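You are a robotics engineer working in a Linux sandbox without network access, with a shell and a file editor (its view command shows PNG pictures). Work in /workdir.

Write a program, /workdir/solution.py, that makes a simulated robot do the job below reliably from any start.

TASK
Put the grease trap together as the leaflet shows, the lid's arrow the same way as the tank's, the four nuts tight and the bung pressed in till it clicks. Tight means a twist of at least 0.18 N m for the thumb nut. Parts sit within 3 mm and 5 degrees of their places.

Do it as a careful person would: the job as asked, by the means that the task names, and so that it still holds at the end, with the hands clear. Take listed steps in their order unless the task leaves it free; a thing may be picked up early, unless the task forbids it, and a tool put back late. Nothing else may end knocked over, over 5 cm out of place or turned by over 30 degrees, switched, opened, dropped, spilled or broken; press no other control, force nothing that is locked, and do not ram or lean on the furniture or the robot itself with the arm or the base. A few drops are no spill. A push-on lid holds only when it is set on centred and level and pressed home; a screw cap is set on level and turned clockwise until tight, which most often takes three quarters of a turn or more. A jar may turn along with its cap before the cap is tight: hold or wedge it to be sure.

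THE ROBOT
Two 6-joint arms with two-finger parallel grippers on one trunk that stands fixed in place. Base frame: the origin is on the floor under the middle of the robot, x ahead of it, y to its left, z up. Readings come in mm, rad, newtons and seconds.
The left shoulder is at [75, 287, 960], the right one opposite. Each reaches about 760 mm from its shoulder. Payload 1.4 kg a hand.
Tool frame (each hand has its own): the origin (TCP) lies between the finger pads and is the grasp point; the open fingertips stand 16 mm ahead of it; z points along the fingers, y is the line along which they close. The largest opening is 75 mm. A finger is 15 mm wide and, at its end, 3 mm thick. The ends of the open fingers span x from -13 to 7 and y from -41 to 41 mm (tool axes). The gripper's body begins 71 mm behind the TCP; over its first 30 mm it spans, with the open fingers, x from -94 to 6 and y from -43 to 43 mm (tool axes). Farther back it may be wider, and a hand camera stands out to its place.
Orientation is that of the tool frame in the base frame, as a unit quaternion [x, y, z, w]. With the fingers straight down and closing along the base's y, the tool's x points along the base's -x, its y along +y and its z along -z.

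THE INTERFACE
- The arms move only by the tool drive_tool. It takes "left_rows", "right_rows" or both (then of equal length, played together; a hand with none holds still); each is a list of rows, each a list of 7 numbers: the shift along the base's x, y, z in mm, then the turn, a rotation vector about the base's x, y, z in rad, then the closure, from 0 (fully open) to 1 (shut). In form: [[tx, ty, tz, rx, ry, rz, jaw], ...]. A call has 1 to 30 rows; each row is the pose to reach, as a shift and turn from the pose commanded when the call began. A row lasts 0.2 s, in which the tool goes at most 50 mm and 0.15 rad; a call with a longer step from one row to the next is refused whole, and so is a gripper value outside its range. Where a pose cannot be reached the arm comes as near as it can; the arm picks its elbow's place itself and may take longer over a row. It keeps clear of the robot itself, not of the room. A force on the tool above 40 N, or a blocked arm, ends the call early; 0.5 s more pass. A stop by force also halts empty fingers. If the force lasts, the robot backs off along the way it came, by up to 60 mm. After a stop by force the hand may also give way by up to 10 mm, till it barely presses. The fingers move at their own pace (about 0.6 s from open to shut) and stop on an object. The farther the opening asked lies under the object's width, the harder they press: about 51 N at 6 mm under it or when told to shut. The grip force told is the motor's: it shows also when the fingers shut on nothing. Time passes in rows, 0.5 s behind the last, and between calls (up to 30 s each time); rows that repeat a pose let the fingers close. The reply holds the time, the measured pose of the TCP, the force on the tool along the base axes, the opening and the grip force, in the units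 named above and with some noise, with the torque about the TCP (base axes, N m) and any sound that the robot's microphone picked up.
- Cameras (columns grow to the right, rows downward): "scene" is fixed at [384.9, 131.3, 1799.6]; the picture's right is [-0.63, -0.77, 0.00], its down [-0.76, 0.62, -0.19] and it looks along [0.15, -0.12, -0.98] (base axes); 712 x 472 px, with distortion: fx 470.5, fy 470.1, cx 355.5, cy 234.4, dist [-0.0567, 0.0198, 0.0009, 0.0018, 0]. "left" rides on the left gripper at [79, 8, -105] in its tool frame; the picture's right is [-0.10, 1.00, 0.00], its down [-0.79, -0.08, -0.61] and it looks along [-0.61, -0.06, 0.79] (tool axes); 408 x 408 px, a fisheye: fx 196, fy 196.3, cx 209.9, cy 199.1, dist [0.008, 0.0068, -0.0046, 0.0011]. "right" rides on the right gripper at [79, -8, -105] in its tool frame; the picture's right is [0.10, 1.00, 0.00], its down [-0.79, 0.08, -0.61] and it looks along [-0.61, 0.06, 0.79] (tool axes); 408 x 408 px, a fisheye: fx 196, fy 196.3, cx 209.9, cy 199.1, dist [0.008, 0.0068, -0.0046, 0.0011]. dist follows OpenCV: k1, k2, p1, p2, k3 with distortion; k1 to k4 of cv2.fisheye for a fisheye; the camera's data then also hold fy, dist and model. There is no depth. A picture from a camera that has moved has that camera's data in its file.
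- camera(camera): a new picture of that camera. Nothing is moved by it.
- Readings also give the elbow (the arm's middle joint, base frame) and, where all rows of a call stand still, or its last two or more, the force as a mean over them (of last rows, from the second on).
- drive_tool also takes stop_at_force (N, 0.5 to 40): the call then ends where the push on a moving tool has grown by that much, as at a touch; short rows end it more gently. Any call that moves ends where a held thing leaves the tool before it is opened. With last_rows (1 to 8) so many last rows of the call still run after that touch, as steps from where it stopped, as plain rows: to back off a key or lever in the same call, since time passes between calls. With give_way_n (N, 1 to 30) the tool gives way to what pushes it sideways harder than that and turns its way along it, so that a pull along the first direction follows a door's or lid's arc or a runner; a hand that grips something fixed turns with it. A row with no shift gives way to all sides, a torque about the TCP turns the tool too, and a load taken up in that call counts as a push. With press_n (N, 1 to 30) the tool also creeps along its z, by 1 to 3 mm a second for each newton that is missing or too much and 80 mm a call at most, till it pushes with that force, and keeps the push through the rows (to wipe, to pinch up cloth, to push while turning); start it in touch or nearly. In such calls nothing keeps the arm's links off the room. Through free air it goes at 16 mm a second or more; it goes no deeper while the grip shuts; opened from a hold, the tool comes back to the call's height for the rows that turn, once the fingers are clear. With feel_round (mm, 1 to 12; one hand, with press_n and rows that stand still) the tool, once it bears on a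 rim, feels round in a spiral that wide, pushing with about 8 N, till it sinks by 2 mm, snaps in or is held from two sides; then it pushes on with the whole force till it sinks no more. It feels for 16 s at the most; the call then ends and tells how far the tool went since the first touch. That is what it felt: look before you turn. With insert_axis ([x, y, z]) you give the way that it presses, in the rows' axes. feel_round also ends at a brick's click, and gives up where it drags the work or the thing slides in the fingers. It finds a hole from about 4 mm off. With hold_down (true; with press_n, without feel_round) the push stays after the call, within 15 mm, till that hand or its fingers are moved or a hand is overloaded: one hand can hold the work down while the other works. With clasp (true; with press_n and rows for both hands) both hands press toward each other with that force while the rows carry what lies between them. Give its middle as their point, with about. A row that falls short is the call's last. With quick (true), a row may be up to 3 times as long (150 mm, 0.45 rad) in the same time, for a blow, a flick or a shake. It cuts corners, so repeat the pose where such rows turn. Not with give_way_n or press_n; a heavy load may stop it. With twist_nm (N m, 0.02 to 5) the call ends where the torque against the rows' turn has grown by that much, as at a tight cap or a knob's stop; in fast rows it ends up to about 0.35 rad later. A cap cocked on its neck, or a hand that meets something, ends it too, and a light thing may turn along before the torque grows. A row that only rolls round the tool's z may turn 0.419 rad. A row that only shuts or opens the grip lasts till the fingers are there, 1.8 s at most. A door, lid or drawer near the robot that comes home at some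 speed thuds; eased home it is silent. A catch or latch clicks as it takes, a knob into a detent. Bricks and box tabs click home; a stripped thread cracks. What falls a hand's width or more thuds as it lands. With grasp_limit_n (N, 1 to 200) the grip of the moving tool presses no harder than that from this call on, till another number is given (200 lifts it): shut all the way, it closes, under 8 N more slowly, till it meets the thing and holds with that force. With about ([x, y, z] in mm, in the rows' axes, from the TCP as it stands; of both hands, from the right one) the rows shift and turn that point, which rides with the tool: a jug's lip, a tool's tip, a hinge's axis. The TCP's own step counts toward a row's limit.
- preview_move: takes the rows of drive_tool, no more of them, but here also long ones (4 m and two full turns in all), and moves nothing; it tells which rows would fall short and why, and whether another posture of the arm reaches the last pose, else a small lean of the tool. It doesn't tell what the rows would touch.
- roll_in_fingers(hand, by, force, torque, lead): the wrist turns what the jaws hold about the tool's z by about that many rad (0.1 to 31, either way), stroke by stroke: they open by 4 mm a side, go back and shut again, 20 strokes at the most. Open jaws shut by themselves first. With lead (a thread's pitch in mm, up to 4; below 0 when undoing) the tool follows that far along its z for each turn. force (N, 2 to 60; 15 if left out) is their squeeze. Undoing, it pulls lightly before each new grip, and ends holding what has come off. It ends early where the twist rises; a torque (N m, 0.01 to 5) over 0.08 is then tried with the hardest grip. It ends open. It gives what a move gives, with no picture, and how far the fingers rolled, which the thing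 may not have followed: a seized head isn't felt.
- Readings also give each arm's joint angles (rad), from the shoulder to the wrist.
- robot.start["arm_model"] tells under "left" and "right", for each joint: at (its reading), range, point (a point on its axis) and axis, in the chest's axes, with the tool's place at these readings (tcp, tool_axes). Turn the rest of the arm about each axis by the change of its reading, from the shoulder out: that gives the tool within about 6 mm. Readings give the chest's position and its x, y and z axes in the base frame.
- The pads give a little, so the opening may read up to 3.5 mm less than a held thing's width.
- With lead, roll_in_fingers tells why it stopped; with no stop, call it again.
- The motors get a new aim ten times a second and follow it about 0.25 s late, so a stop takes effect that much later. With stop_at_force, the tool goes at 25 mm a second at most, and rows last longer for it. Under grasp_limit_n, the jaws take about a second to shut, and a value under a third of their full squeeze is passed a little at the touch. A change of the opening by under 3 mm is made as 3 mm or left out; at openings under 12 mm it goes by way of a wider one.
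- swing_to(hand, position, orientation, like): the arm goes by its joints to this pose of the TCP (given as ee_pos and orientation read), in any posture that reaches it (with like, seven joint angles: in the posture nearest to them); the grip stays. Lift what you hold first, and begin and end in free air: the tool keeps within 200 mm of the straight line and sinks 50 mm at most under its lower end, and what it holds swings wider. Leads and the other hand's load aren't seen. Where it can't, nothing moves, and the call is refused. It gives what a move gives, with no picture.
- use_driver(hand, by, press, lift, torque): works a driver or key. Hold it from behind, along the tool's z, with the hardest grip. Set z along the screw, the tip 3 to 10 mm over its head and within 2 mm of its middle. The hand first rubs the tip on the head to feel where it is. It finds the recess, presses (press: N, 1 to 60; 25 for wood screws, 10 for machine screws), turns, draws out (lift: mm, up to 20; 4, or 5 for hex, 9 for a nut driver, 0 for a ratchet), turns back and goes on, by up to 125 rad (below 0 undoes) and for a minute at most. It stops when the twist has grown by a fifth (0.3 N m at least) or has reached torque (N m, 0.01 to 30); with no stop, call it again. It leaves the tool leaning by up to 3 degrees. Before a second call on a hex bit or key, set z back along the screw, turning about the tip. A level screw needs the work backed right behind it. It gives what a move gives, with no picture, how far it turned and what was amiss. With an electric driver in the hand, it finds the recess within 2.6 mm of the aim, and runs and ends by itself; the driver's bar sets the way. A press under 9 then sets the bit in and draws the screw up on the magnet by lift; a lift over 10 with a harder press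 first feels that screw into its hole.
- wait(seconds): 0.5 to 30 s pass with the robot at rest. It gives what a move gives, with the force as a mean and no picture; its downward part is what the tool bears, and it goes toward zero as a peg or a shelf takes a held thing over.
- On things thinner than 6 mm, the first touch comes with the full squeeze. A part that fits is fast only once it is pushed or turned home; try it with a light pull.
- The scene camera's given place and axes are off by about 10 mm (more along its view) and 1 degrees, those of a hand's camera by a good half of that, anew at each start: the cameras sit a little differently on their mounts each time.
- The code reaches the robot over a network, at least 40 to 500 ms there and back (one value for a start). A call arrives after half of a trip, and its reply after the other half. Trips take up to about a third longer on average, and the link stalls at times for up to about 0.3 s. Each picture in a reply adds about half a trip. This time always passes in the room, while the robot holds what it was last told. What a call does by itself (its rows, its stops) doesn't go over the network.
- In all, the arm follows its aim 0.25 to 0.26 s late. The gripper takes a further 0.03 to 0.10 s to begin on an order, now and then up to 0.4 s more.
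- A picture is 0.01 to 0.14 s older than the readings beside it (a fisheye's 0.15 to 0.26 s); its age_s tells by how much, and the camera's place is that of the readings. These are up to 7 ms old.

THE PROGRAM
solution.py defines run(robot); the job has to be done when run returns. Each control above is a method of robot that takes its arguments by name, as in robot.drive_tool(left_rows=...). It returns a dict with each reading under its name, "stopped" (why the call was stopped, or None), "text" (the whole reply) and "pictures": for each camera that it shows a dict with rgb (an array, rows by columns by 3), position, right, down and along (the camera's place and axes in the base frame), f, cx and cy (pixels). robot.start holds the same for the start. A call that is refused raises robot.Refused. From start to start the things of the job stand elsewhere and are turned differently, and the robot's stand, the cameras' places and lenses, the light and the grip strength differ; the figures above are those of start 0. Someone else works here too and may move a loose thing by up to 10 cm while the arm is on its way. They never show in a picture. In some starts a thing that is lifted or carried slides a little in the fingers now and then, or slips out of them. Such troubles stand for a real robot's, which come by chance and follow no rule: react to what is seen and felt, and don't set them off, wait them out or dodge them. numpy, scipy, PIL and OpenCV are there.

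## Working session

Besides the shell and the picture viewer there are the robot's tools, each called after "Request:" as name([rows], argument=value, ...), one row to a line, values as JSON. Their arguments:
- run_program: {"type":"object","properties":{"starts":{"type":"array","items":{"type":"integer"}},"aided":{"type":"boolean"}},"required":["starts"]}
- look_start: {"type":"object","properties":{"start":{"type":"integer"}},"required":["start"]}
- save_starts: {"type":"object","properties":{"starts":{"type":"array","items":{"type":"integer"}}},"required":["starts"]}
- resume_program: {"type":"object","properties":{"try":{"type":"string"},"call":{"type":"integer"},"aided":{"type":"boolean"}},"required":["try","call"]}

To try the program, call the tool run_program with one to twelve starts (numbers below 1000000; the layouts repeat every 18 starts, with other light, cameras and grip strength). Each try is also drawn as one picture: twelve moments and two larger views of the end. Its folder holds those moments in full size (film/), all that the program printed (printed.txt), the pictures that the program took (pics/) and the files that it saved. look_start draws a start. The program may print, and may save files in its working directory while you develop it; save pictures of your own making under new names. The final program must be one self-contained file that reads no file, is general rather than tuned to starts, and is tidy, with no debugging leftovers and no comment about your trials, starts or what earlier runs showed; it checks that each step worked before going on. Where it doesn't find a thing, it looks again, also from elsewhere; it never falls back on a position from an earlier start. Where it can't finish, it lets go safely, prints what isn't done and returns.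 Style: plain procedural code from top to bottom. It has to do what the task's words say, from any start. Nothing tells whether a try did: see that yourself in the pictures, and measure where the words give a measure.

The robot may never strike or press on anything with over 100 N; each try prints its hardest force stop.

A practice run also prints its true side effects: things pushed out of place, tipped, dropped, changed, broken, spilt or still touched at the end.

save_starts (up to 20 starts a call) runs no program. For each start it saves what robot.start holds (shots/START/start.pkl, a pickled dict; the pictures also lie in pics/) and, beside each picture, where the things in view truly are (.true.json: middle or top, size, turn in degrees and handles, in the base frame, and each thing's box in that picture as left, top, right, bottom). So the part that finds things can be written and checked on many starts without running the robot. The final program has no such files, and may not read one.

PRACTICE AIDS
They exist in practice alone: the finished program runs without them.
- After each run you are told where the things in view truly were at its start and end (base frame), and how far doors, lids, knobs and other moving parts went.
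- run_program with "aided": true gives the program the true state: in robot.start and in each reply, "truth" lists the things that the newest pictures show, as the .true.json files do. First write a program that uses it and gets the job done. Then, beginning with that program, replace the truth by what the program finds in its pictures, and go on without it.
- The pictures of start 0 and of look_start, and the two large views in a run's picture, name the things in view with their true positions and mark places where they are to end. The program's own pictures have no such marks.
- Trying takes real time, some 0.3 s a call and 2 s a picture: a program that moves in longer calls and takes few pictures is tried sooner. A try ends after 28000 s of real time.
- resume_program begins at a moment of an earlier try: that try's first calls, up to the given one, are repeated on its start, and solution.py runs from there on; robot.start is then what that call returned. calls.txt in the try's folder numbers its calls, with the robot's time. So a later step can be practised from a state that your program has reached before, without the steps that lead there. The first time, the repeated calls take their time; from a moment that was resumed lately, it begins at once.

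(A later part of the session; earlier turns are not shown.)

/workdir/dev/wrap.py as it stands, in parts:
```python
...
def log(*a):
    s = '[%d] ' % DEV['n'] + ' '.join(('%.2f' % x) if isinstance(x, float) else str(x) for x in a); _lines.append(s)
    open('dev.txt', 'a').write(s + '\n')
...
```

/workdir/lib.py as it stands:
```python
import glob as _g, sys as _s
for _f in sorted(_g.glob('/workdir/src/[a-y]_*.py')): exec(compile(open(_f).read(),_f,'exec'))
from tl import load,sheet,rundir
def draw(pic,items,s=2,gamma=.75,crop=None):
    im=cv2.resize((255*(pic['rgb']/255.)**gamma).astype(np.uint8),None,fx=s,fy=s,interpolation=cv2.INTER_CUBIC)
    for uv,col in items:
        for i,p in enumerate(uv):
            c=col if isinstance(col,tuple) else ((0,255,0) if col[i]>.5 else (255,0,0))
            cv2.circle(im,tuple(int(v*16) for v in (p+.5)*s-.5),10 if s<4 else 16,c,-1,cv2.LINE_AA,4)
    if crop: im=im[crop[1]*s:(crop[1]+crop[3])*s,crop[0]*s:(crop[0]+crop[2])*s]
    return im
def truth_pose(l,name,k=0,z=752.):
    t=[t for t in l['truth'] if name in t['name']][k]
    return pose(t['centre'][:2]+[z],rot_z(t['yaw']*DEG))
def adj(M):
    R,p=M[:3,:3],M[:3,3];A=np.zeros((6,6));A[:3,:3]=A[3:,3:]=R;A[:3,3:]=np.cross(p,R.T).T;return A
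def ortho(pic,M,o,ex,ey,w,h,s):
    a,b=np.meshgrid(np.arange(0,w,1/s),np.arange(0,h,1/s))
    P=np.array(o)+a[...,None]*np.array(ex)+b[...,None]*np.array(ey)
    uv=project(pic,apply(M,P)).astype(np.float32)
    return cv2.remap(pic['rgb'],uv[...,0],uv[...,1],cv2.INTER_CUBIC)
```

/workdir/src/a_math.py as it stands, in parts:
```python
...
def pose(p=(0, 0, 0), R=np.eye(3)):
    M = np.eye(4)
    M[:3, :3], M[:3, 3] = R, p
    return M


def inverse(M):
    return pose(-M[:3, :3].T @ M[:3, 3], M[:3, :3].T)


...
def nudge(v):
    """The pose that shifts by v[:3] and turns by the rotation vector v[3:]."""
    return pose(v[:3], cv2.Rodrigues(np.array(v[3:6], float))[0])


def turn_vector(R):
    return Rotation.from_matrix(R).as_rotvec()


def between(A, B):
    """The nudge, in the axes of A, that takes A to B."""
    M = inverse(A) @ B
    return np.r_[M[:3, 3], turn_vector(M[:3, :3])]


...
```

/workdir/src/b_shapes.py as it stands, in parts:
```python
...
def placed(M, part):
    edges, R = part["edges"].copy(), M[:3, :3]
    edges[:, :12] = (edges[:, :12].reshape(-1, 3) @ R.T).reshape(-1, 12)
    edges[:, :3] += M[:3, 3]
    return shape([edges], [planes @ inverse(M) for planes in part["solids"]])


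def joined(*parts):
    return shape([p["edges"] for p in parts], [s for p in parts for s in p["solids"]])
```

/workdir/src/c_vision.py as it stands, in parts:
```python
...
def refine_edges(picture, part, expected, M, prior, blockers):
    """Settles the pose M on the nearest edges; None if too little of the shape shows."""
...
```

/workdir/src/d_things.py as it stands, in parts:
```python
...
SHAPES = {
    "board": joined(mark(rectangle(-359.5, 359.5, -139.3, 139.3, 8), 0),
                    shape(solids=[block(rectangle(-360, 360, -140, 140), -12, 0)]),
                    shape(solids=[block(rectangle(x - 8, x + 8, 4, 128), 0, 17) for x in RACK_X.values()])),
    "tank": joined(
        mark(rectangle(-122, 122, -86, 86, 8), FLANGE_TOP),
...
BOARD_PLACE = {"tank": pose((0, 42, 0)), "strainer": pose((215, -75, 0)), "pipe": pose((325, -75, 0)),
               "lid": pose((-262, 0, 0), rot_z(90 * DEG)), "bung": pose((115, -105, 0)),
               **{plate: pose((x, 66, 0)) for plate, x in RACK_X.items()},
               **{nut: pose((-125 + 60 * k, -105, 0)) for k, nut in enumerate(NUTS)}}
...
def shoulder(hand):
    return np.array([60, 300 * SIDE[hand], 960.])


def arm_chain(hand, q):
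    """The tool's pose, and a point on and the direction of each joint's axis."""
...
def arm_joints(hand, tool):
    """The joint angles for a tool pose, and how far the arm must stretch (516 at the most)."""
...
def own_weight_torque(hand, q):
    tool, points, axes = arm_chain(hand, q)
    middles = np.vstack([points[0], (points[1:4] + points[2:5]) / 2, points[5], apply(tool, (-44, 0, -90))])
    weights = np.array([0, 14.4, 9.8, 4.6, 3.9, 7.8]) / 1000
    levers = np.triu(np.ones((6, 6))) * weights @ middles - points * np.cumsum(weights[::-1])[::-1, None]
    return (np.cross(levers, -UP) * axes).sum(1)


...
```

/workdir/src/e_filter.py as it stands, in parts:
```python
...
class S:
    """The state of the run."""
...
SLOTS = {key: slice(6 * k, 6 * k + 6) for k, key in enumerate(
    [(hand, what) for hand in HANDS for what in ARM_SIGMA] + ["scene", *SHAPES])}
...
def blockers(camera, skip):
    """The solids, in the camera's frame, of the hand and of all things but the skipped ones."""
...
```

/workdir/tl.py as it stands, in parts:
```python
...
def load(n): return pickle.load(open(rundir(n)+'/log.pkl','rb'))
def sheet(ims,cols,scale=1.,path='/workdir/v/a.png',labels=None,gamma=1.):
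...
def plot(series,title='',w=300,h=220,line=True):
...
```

```bash
cd /workdir; cut -c1-150 runs/012_start14/dev.txt | grep -v board; tail -4 runs/012_start5/dev.txt
```

```text
[0]   see left left True [-12.   -0.7   7.3   0.2  -0.4  -0.3]
[0]   see right right True [-3.4 -3.5 -2.5 -0.6 -0.1  0.3]
[1] move 0 [0.4 0.8 0.3] -> [0.4 0.8 0.3] True 0
[2]   see left left True 115 0.84 [-0.1  0.1 -0.1  0.1 -0.1  0. ]
[2]   see left tank True 354 0.86 [-0.4 -0.2  0.1 -0.1  0.2  0. ]
[2]   see left strainer True 71 0.83 [ 0.5 -0.5 -0.1 -0.  -0.  -0.6]
[2]   see left pipe None [0. 0. 0. 0. 0. 0.]
[2]   see left lid None [0. 0. 0. 0. 0. 0.]
[2]   see left bung True 27 0.83 [ 0.2 -0.5 -0.   0.   0.  -0. ]
[2]   see left screen True 31 0.88 [-0.1  0.1  0.1  0.  -0.   0. ]
[2]   see left baffle True 25 0.92 [0.6 0.2 0.  0.  0.  0.1]
[2]   see left weir True 27 0.91 [ 0.6  0.2  0.1  0.  -0.  -0.1]
[2]   see left nut 1 None [0. 0. 0. 0. 0. 0.]
[2]   see left nut 2 True 21 0.92 [ 0.2 -0.1  0.  -0.   0.   0. ]
[2]   see left nut 3 True 20 0.92 [ 0.4 -0.  -0.   0.  -0.   0. ]
[2]   see left nut 4 True 19 0.91 [ 0.4 -0.4 -0.  -0.   0.  -0. ]
[6] move 1 [1.5 3.9 0.7] -> [1.  1.5 0.6] True 3
[7]   see left tank True 254 0.84 [12.7 -1.4  4.7 -0.2 -0.9  0. ]
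[7]   see left left True 115 0.89 [-0.2  0.  -0.2  0.  -0.2 -0. ]
[12] move 2 [1.6 1.7 0.2] -> [0.8 0.1 0.3] True 4
[13]   see left tank True 301 0.87 [ 2.1  1.  -0.6 -0.  -0.1 -0.1]
[13]   see left left True 115 0.85 [ 0.1  0.  -0.2 -0.1 -0.  -0.1]
[14] move 3 [0.9 1.  0.2] -> [0.9 1.  0.2] True 0
[15]   see left tank True 284 0.87 [ 1.3 -1.1 -0.2 -0.1 -0.1 -0.2]
[15]   see left left True 115 0.87 [ 0. -0.  0. -0. -0. -0.]
[19] move 4 [0.9 2.5 0.7] -> [0.9 0.3 0.6] True 3
[20]   see left tank True 376 0.87 [ 0.8  0.2  0.1  0.1 -0.  -0. ]
[20]   see left left True 115 0.87 [-0.  0. -0.  0.  0.  0.]
[21] move 5 [0.6 0.2 0.2] -> [0.6 0.2 0.2] True 0
[22]   see left tank True 365 0.88 [-0.5  0.5 -0.   0.  -0.   0.1]
[22]   see left left True 115 0.86 [-0. -0.  0.  0.  0.  0.]
[23] move 6 [0.5 0.9 0.2] -> [0.5 0.9 0.2] True 0
[24]   see left tank True 183 0.86 [ 2.6 -0.5  0.4 -0.1 -0.3 -0.2]
[24]   see left left True 115 0.86 [-0.  -0.  -0.  -0.  -0.1 -0. ]
[29] move 7 [1.1 2.9 0.3] -> [0.6 0.4 0.3] True 4
[30]   see left tank True 196 0.84 [-0.3  1.3  0.3  0.2  0.   0.2]
[31] move 8 [0.3 1.1 0.1] -> [0.3 1.1 0.1] True 0
[32]   see left tank True 411 0.85 [-0.   0.3 -0.3 -0.1 -0.1  0.3]
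[33] move 9 [0.5 1.6 0.2] -> [0.5 1.6 0.2] True 0
[34]   see left tank True 411 0.86 [-0.1  0.1  0.2 -0.   0.  -0. ]
[35] move 10 [0.7 0.4 0.4] -> [0.7 0.4 0.4] True 0
[36]   see left tank True 458 0.86 [-0.2 -2.  -0.3 -0.3 -0.   0.1]
[41] move 11 [1.5 2.6 0.5] -> [1.4 0.2 0.5] False 4
[42]   see left tank True 444 0.87 [-0.4 -2.1 -0.5 -0.2  0.1 -0.2]
[45] move 12 [1.5 0.9 0.4] -> [0.7 1.1 0.4] True 2
[46]   see left tank True 442 0.82 [ 0.6  4.3  0.7  0.3  0.  -0. ]
[47] move 13 [0.8 0.1 0.3] -> [0.8 0.1 0.3] True 0
[48]   see left tank True 429 0.83 [ 0.4  0.6  0.   0.1  0.  -0. ]
[53] move 14 [1.5 1.  0.3] -> [0.8 2.3 0.2] False 4
[54]   see left tank True 416 0.84 [ 0.1  0.8  0.4  0.1 -0.1  0.2]
[59] move 15 [0.9 2.2 0.4] -> [1.7 1.3 0.3] False 4
[60]   see left tank True 403 0.84 [ 0.6 -0.2  0.  -0.  -0.1 -0. ]
[61] move 16 [0.9 0.5 0.3] -> [0.9 0.5 0.3] True 0
[62]   see left tank True 254 0.84 [ 0.2 -2.6  0.1 -0.2  0.  -0.2]
[66] move 17 [2.  0.2 0.5] -> [0.5 0.3 0.1] True 3
[67]   see left tank True 247 0.83 [-1.2  1.2  0.6  0.2  0.1  0.2]
[69] move 18 [1.9 3.1 0.7] -> [0.9 1.9 0.3] True 1
[70]   see left tank True 388 0.85 [ 0.1 -1.4 -0.7 -0.3 -0.  -0. ]
[75] move 19 [1.9 3.3 0.9] -> [0.5 2.2 0.6] False 4
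[76]   see left tank True 382 0.85 [-0.4 -0.9 -0.4 -0.2  0.1  0. ]
[78] move 20 [2.1 3.8 0.7] -> [1.  1.  0.3] True 1
[79]   see left tank True 266 0.84 [ 0.3  0.7  0.2  0.1 -0.1 -0.1]
[82] move 21 [1.1 1.5 0.5] -> [0.6 2.  0.2] True 2
[83]   see left tank True 241 0.83 [ 1.  -1.6  0.1 -0.2 -0.1 -0.1]
[83] left [  5.2  -6.6 -28.7 -31.   -9.    4.3] [ 0.   0.7  0.3  4.3 -1.3  0. ] [ -0.4  -4.1 -13.    0.5  -0.    0.3]
[83] right [-0.  0. -0. -0.  0.  0.] [ 0. -0. -0. -0. -0.  0.] [ 4.4 -3.6  0.1  0.2 -0.3 -0.6]
[83] [484.5 390.7 754.9]
[83] end real=41
[222] left [-57.8 -21.7 -46.2  34.2 -44.5  26.6] [ 0.   2.   3.9  4.8 -2.2  0. ] [ 4.7  6.3  0.2  0.9 -0.1 -0.5]
[222] right [ 40.3 -11.5 -30.7 -62.1  14.6 -11. ] [ 0.   0.1  1.9  6.4 -1.7  0. ] [ 4.7 -0.6  0.8  0.5  0.2 -0.2]
[222] [571.1 -26.4 757.2]
[222] end real=87
```

```bash
cd /workdir; cat >> lib.py <<'E'
import pickle
from tl import plot
def logof(d): return pickle.load(open(_g.glob('/workdir/runs/%s*'%d)[0]+'/log.pkl','rb'))
def restore(p):
    for k,v in pickle.loads(pickle.dumps(p['state'])).items(): setattr(S,k,v)
    pic=dict(p['pic']);pic['rgb']=cv2.imdecode(p['png'],1);pic['camera']=p['cam'];return pic
E
cat > s10.py <<'E'
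from lib import *
lay=pickle.load(open('lay.pkl','rb'));ims=[]
for d,s,h in[('012_start5',5,'left'),('012_start5',5,'right'),('012_start14',14,'left')]:
    L=logof(d);restore(L['pics'][-1]);E=S.base[h]@nudge(S.x[SLOTS[h,'mount']]);D=[]
    qs={c['n']:np.array(c['out'][h+'_joint angles'])[[0,1,3,4,5,6]] for c in L['calls']}
    for p in L['pics']:
        if p['cam']!=h: continue
        pic=restore(p);f=[f for f in p['fits'] if f['name']=='tank'][0]
        f=refine_edges(pic,joined(*[placed(inverse(BOARD_PLACE['tank'])@M,SHAPES[n]) for n,M in {**BOARD_PLACE,'board':pose()}.items()]),f['pose'],f['pose'],np.eye(6)*1e-4,blockers(h,SHAPES))
        T=lay[s]@inverse(f['pose'])@inverse(E);q=S.q[h];dq=arm_joints(h,T)[0]-q
        c=[c for c in L['calls'] if c['n']<p['n']];way=np.zeros(6)
        lag=arm_joints(h,S.aim[h])[0]-q
        D.append(np.r_[q,dq,own_weight_torque(h,q),lag])
    D=np.array(D);pickle.dump(D,open('v/D_%d%s.pkl'%(s,h),'wb'))
    for j in range(6): ims.append(plot([(D[D[:,18+j]*k>0,j],D[D[:,18+j]*k>0,6+j]*1e3) for k in(1,-1) if (D[:,18+j]*k>0).any()],'%s %s j%d dq vs q'%(s,h,j+1),line=False))
sheet(ims,6)
E
OMP_NUM_THREADS=1 python3 s10.py
```

```text
(no output)
```

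View /workdir/v/a.png

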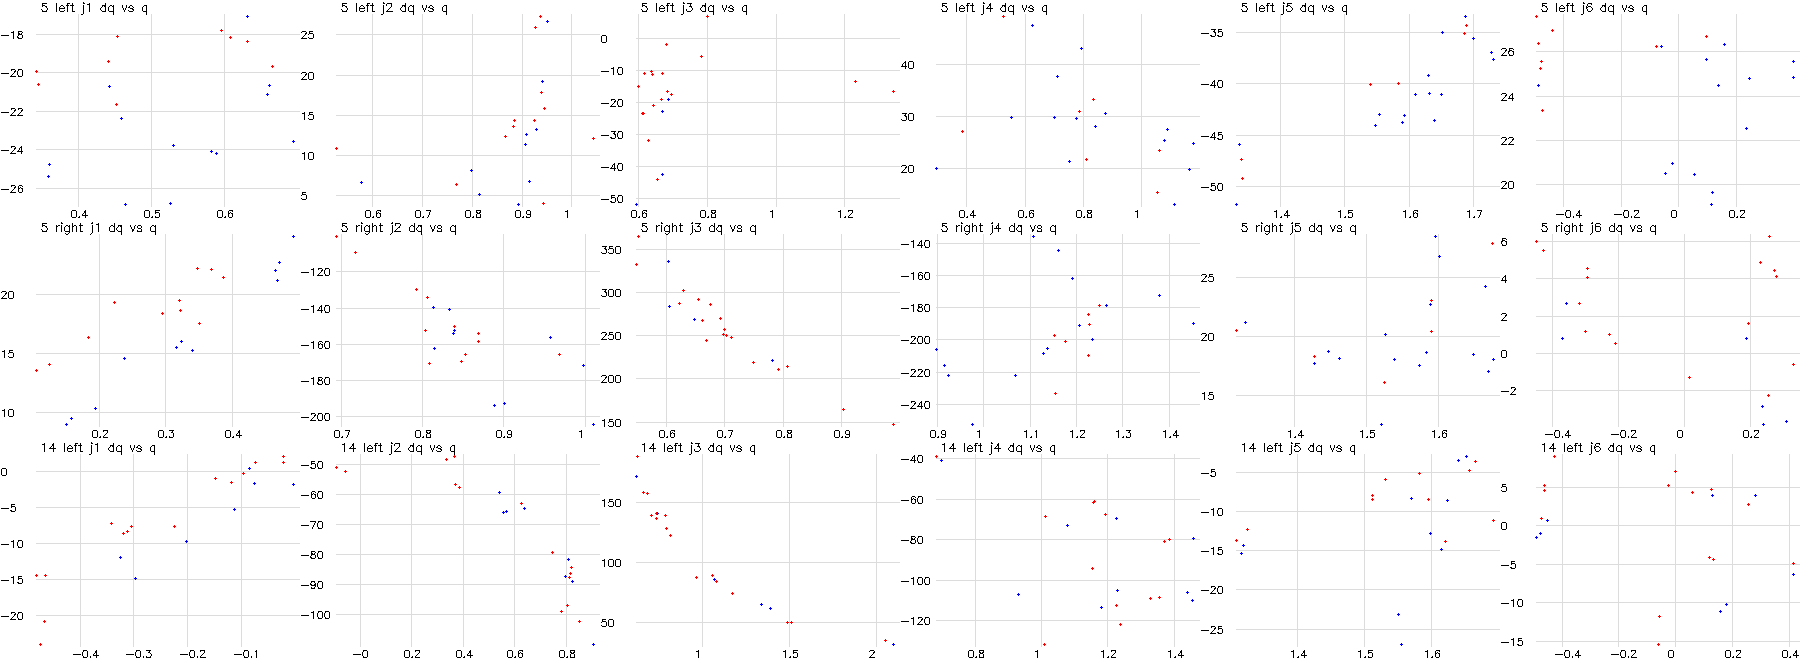

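```bash
cd /workdir; cat > s11.py <<'E'
from lib import *
from scipy.optimize import least_squares
for s,h in[(5,'left'),(5,'right'),(14,'left')]:
    D=pickle.load(open('v/D_%d%s.pkl'%(s,h),'rb'));q,dq,tau,lag=D[:,:6],D[:,6:12],D[:,12:18],D[:,18:24]
    Tr=[arm_chain(h,a)[0] for a in q];Tt=[arm_chain(h,a)[0] for a in q+dq]
    e=np.array([np.r_[b[:3,3]-a[:3,3],turn_vector(b[:3,:3]@a[:3,:3].T)*57.3] for a,b in zip(Tr,Tt)]);et=np.array([between(a,b)*[1,1,1,57.3,57.3,57.3] for a,b in zip(Tr,Tt)])
    print(s,h,'base',e.mean(0),e.std(0),'tool',et.mean(0),et.std(0))
    B=dict(off=.05,sag=.005,back=.003,gain=.02,base=np.r_[15,15,15,.02,.02,.02],tool=np.r_[10,10,10,.05,.05,.05],tool2=np.r_[1.5,1.5,1.5,.01,.01,.01])
    for m in [('off','tool2'),('off','tool2','base'),('off','tool'),('off','tool2','gain'),('off','tool','back'),('off','tool2','base','back'),('off','tool2','base','back','sag'),('off','tool2','base','back','gain'),('off','tool','base','back','gain','sag'),('tool','base','back','sag')]:
        def res(x,pr=1):
            v={k:np.zeros(6) for k in B};v.update({k:x[6*i:6*i+6]*B[k] for i,k in enumerate(m)})
            o=np.array([between(pose(shoulder(h))@nudge(v['base'])@pose(-shoulder(h))@arm_chain(h,a+v['off']+v['sag']*t+v['back']*np.tanh(l/.002)+v['gain']*(a-q.mean(0)))[0]@nudge(v['tool']+v['tool2']),T)*[1,1,1,200,200,200] for a,t,l,T in zip(q,tau,lag,Tt)])
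            return np.r_[o.ravel()*2,x] if pr else (o,v)
        r=least_squares(res,np.zeros(6*len(m)),method='lm');o,v=res(r.x,0)
        np.set_printoptions(precision=1);print('  ','+'.join(m),np.sqrt((o**2).mean(0)).round(2).tolist(),*(['%s %s'%(k,v[k]*(1e3 if k in('off','sag','back','gain') else np.r_[1,1,1,1e3,1e3,1e3])) for k in m] if len(m)>3 else []))
E
OMP_NUM_THREADS=1 python3 s11.py
```

```text
5 left base [ 0.03  5.65 -4.33 -1.61  2.38  0.76] [1.16 1.76 2.57 0.59 0.48 0.6 ] tool [ 5.46  4.15  0.9   1.54  1.11 -2.32] [2.81 2.05 1.34 0.5  0.64 0.41]
   off+tool2 [1.36, 1.21, 0.86, 0.67, 1.1, 0.74]
   off+tool2+base [1.07, 1.17, 0.72, 0.68, 0.93, 0.51]
   off+tool [1.35, 1.21, 0.87, 0.67, 1.1, 0.74]
   off+tool2+gain [1.24, 1.26, 0.84, 0.51, 0.76, 0.6]
   off+tool+back [0.74, 0.65, 0.52, 0.63, 0.93, 0.6]
   off+tool2+base+back [0.6, 0.66, 0.44, 0.57, 0.84, 0.26] off [-15.1  40.6 -14.9  24.3 -44.1  30.7] tool2 [-0.6  0.6 -2.5  0.1 -8.3 -2.5] base [  1.9   1.9   2.6  -2.  -22.1   2.4] back [-2.3 -1.7 -0.5 -0.8 -1.6 -1.2]
   off+tool2+base+back+sag [0.58, 0.69, 0.47, 0.45, 0.47, 0.25] off [-16.6  40.8 -17.6  11.6 -43.3  28. ] tool2 [ 0.2  0.5  0.  -0.1 -8.4 -2.1] base [  0.5   1.4   4.8  -3.6 -19.6   2.7] back [-2.3 -1.6 -0.8 -0.5 -1.6 -1.1] sag [ 0.  -0.1  0.1 13.5 -0.6  0. ]
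   off+tool2+base+back+gain [0.61, 0.68, 0.45, 0.39, 0.43, 0.22] off [-17.5  19.5  -1.4  27.6 -41.9  26.3] tool2 [ 0.7  0.4 -0.7  0.6 -6.3 -1.9] base [  3.4  -1.1  -0.4  -4.7 -17.8   2.8] back [-2.3 -1.8 -0.7 -0.4 -1.7 -0.9] gain [  8.5  -8.4 -14.8 -16.8  10.3  -1.8]
   off+tool+base+back+gain+sag [0.6, 0.68, 0.45, 0.39, 0.42, 0.23] off [-17.7  12.   -4.8  20.6 -41.7  14. ] tool [  0.8  -0.1  -0.7   0.7  -5.4 -13.8] base [  3.   -1.1   0.4  -5.  -17.3   2.8] back [-2.3 -1.7 -0.8 -0.4 -1.7 -0.9] gain [  8.2 -12.8 -14.4 -12.1  11.8  -1.9] sag [0.  0.6 0.9 3.  0.  0. ]
   tool+base+back+sag [0.93, 0.84, 0.93, 0.42, 1.35, 0.97] tool [ -0.3  -1.1  -0.8  22.4  -6.5 -25.2] base [  0.6  -0.6   3.  -19.2  -8.1  10.3] back [-2.5 -2.2 -1.5 -0.1 -2.  -1.3] sag [ 0.   2.   0.1 15.1 -4.3  0. ]
5 right base [-4.4  4.8  9.8  0.7 -5.2  0.4] [1.9 1.9 2.4 0.6 0.2 0.2] tool [-2.5  5.6 -9.7  0.8 -5.  -0.9] [2.5 2.3 2.6 1.4 0.4 0.5]
   off+tool2 [2.86, 2.78, 1.21, 1.45, 0.86, 0.73]
   off+tool2+base [1.11, 1.28, 0.85, 0.49, 0.68, 0.44]
   off+tool [2.84, 2.8, 1.18, 1.46, 0.87, 0.74]
   off+tool2+gain [2.0, 1.58, 1.62, 0.97, 1.5, 0.61]
   off+tool+back [2.64, 2.63, 1.04, 1.44, 0.93, 0.54]
   off+tool2+base+back [0.86, 0.69, 0.54, 0.43, 0.66, 0.28] off [  1.3  10.7 -41.7 -40.9  21.6 -14.3] tool2 [ -1.7   0.8  -5.8  -0.6 -11.2  -2.1] base [-19.4   2.8 -10.7  10.6  -4.8   0.2] back [-2.7 -1.5  0.9 -0.  -1.9 -0.2]
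   off+tool2+base+back+sag [0.8, 0.66, 0.54, 0.32, 0.61, 0.3] off [  0.4  -6.3 -65.9 -44.1  22.  -15. ] tool2 [-1.7  1.  -4.  -1.3 -9.7 -2.6] base [-18.7   3.5 -11.6  11.1  -5.2   0.1] back [-2.5 -1.8  1.2 -0.3 -2.  -0.2] sag [0.  0.5 5.9 3.9 2.1 0. ]
   off+tool2+base+back+gain [0.72, 0.61, 0.56, 0.31, 0.6, 0.38] off [  1.1  20.3 -52.4 -38.9  20.7 -15.1] tool2 [ -1.3   0.4  -2.    0.1 -11.2  -1.3] base [-22.3   2.3  -5.9  10.8  -5.8   0.2] back [-2.4 -1.8  0.9 -0.5 -1.7  0.4] gain [ -9.9   1.6  -2.4 -16.6  -7.   -2. ]
   off+tool+base+back+gain+sag [0.73, 0.6, 0.51, 0.3, 0.59, 0.36] off [  0.9  -4.3 -59.5 -43.5  20.6  -8.2] tool [-2.1  0.1 -3.9 -0.1 -9.9 -8.4] base [-21.3   2.6  -8.3  10.8  -6.    0.2] back [-2.4 -1.8  1.  -0.4 -1.7  0.3] gain [ -8.1  -9.9  -6.6 -11.8  -5.2  -2.1] sag [ 0.   1.4  3.6 -3.5  0.5  0. ]
   tool+base+back+sag [1.26, 0.71, 0.7, 0.74, 0.9, 0.28] tool [ -3.3   0.8  -7.2  10.6 -16.8 -15.6] base [-15.8   1.4 -20.7   6.7 -24.6  -1.9] back [-2.7 -1.6  0.1  0.7 -1.5 -1.1] sag [  0.    2.6 -14.4   3.7   8.6   0. ]
14 left base [-0.7  1.   5.4  0.2 -3.2  0.1] [1.2 2.1 2.  0.4 0.2 0.2] tool [-1.9  0.8 -5.3  0.3 -3.1 -0.3] [1.  1.7 2.1 1.  0.2 0.3]
   off+tool2 [1.44, 2.15, 1.95, 1.63, 0.49, 0.4]
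   off+tool2+base [0.4, 0.75, 0.44, 0.42, 0.46, 0.57]
   off+tool [1.42, 2.15, 1.95, 1.63, 0.49, 0.4]
   off+tool2+gain [0.83, 0.99, 1.15, 0.94, 1.03, 0.88]
   off+tool+back [1.42, 2.1, 1.96, 1.64, 0.51, 0.34]
   off+tool2+base+back [0.29, 0.46, 0.37, 0.32, 0.44, 0.4] off [ -1.1  16.4  -8.6 -45.   -9.4   6.4] tool2 [-0.5 -0.2 -3.4  2.4 -4.3  0.1] base [-12.2  -0.   -1.8   7.1 -14.2   0.2] back [-2.  -0.4 -0.3 -0.2 -0.6 -0.4]
   off+tool2+base+back+sag [0.28, 0.48, 0.37, 0.27, 0.18, 0.36] off [ -0.4   6.3  -4.1 -45.5  -6.9   6.2] tool2 [-0.4 -0.2 -2.1  2.1 -4.   0.2] base [-11.6   0.1  -1.8   4.5 -15.8   0.1] back [-2.  -0.4 -0.1 -0.3 -0.5 -0.6] sag [ 0.   0.6 -0.4  5.6  3.9  0. ]
   off+tool2+base+back+gain [0.27, 0.46, 0.37, 0.29, 0.2, 0.27] off [  0.    8.6  -3.4 -41.2  -6.7   6.5] tool2 [-0.6 -0.1 -2.3  2.1 -4.5 -0. ] base [-10.7   0.4  -3.    4.6 -16.   -0. ] back [-2.  -0.4 -0.  -0.2 -0.4 -0.6] gain [ 1.6  3.4 -3.8 -8.2 -7.4 -4.3]
   off+tool+base+back+gain+sag [0.26, 0.45, 0.36, 0.28, 0.19, 0.25] off [ -0.1  18.5  -6.3 -46.5  -6.9   3.3] tool [-0.7 -0.2 -2.6  2.1 -5.4 -3. ] base [-11.3   0.2  -1.8   4.8 -16.1   0. ] back [-2.  -0.4 -0.1 -0.3 -0.5 -0.5] gain [ 0.4  7.8 -2.  -0.8 -8.5 -4. ] sag [ 0.  -0.6  0.7  4.   0.2  0. ]
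   tool+base+back+sag [0.86, 0.83, 0.55, 0.52, 0.56, 0.32] tool [ -2.7   0.8  -5.3   6.3 -13.   -4.7] base [ -6.6  -1.5 -15.    3.8 -24.5   0.7] back [-1.8 -0.4  0.  -0.7 -0.3 -0.8] sag [ 0.   1.2 -5.6  1.3 16.7  0. ]
```

```bash
cd /workdir && ls && wc -l src/*.py dev/*.py && cat src/a_math.py src/b_shapes.py
```

```text
ba0.py
build.py
dev
exp
fing.pkl
fing.py
geo.pkl
geo.py
geoF.pkl
kin.py
lay.pkl
lib.py
pics
runs
s1.py
s10.py
s11.py
s2.py
s3.py
s4.py
s5.py
s6.py
s7.py
s7b.py
s8.py
s9.py
shots
solution.py
src
start0
tl.py
v
vis0.py
   74 src/a_math.py
   95 src/b_shapes.py
  164 src/c_vision.py
  178 src/d_things.py
  180 src/e_filter.py
  210 src/f_motion.py
   78 src/g_survey.py
   24 dev/t1.py
   68 dev/wrap.py
 1071 total
"""Assembles the grease trap: screen, baffle, weir, strainer, pipe, lid, four thumb nuts, bung.

Lengths are in mm, angles in rad, poses are 4 x 4 matrices.  Every thing is found by fitting the
edges of its known shape to the pictures.  One Kalman filter holds the poses of the things and the
errors of the arms and cameras, so each picture also makes the next move more exact.
"""
import cv2
import numpy as np
from scipy.ndimage import gaussian_filter1d
from scipy.spatial import ConvexHull
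from scipy.spatial.transform import Rotation

DEG = np.pi / 180
UP = np.array([0., 0., 1.])
RANDOM = np.random.default_rng(1)


# ---------------------------------------------------------------- poses

def rot_x(a):
    c, s = np.cos(a), np.sin(a)
    return np.array([[1, 0, 0], [0, c, -s], [0, s, c]])


def rot_y(a):
    c, s = np.cos(a), np.sin(a)
    return np.array([[c, 0, s], [0, 1, 0], [-s, 0, c]])


def rot_z(a):
    c, s = np.cos(a), np.sin(a)
    return np.array([[c, -s, 0], [s, c, 0], [0, 0, 1]])


def pose(p=(0, 0, 0), R=np.eye(3)):
    M = np.eye(4)
    M[:3, :3], M[:3, 3] = R, p
    return M


def inverse(M):
    return pose(-M[:3, :3].T @ M[:3, 3], M[:3, :3].T)


def apply(M, points):
    return np.asarray(points, float) @ M[:3, :3].T + M[:3, 3]


def nudge(v):
    """The pose that shifts by v[:3] and turns by the rotation vector v[3:]."""
    return pose(v[:3], cv2.Rodrigues(np.array(v[3:6], float))[0])


def turn_vector(R):
    return Rotation.from_matrix(R).as_rotvec()


def between(A, B):
    """The nudge, in the axes of A, that takes A to B."""
    M = inverse(A) @ B
    return np.r_[M[:3, 3], turn_vector(M[:3, :3])]


def unit(v):
    return v / (np.linalg.norm(v, axis=-1, keepdims=True) + 1e-12)


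def heading(v):
    return np.arctan2(v[1], v[0])


def wrap(a):
    return (a + np.pi) % (2 * np.pi) - np.pi


# ---------------------------------------------------------------- shapes
# A shape has edge samples, to be found in pictures, and convex solids, which hide and obstruct.
# Sample columns: point, tangent, normals of both faces, widths of both faces, length, kind, colour.

SHARP, SMOOTH, PRINTED = 0, 1, 2
ANY, RED, ORANGE = (0, 0, 0), (1, -.6, -.4), (.8, 0, -.8)
YELLOW, BLUE, DARK = (.5, .5, -1), (-1, 0, 1), (-.58, -.58, -.58)


def edge(a, b, n1, n2, w1, w2, kind, colour):
    length = np.linalg.norm(b - a)
    count = int(length / 2.03) + 1
    points = a + np.outer((np.arange(count) + .5) / count, b - a)
    rest = np.r_[(b - a) / length, n1, n2, w1, w2, length / count, kind, colour]
    return np.hstack([points, np.tile(rest, (count, 1))])


def rectangle(x0, x1, y0, y1, radius=0):
    corners = []
    for k, (x, y) in enumerate([(x1 - radius, y1 - radius), (x0 + radius, y1 - radius),
                                (x0 + radius, y0 + radius), (x1 - radius, y0 + radius)]):
        for a in (k + np.linspace(0, 1, 6 if radius else 1)) * np.pi / 2:
            corners.append((x + radius * np.cos(a), y + radius * np.sin(a)))
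    return np.array(corners)


def circle(radius, x=0, y=0, sides=28):
    a = np.arange(sides) * 2 * np.pi / sides
    return np.c_[x + radius * np.cos(a), y + radius * np.sin(a)]


def outline_edges(outline, z0, z1, colour=ANY, top=True, bottom=True, upright=True, rim=99):
    """Edges of an upright prism; a clockwise outline is a hole, and z0 == z1 is a printed mark."""
    ring = np.c_[outline, np.zeros(len(outline))]
    along = np.roll(ring, -1, 0) - ring
    size = np.linalg.norm(along, axis=1)
    out = np.cross(unit(along), UP)
    rim = min(rim, np.ptp(outline, axis=0).min())
    parts = []
    for k, a in enumerate(ring):
        b = a + along[k]
        if top:
            kind = PRINTED if z0 == z1 else SHARP
            parts.append(edge(a + z1 * UP, b + z1 * UP, UP, out[k], rim, z1 - z0, kind, colour))
        if bottom and z1 > z0:
            parts.append(edge(a + z0 * UP, b + z0 * UP, -UP, out[k], rim, z1 - z0, SHARP, colour))
        if upright and z1 > z0:
            kind = SMOOTH if out[k] @ out[k - 1] > .8 else SHARP
            parts.append(edge(a + z0 * UP, a + z1 * UP, out[k - 1], out[k], size[k - 1], size[k], kind, colour))
    return np.vstack(parts)


def hull(points):
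    planes = ConvexHull(points).equations
    return planes[np.unique(planes.round(4), axis=0, return_index=True)[1]]


def block(outline, z0, z1):
    return hull([(x, y, z) for x, y in outline for z in (z0, z1)])


def shape(edges=(), solids=()):
    return {"edges": np.vstack([np.zeros((0, 19)), *edges]), "solids": list(solids)}


def prism(outline, z0, z1, colour=ANY, **which):
    return shape([outline_edges(outline, z0, z1, colour, **which)],
                 [block(outline[::2] if len(outline) > 20 else outline, z0, z1)])


def mark(outline, z, colour=ANY):
    return shape([outline_edges(outline, z, z, colour)])


def rim(outline, z0, z1, width=99):
    return shape([outline_edges(outline[::-1], z0, z1, bottom=False, upright=False, rim=width)])


def walls(x0, y0, x1, y1, z0, z1):
    """Four solids that leave the middle, 2 * x0 by 2 * y0, free."""
    return shape(solids=[block(rectangle(*r), z0, z1) for r in
                         [(x0, x1, -y1, y1), (-x1, -x0, -y1, y1), (-x1, x1, y0, y1), (-x1, x1, -y1, -y0)]])


def placed(M, part):
    edges, R = part["edges"].copy(), M[:3, :3]
    edges[:, :12] = (edges[:, :12].reshape(-1, 3) @ R.T).reshape(-1, 12)
    edges[:, :3] += M[:3, 3]
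    return shape([edges], [planes @ inverse(M) for planes in part["solids"]])


def joined(*parts):
    return shape([p["edges"] for p in parts], [s for p in parts for s in p["solids"]])
```

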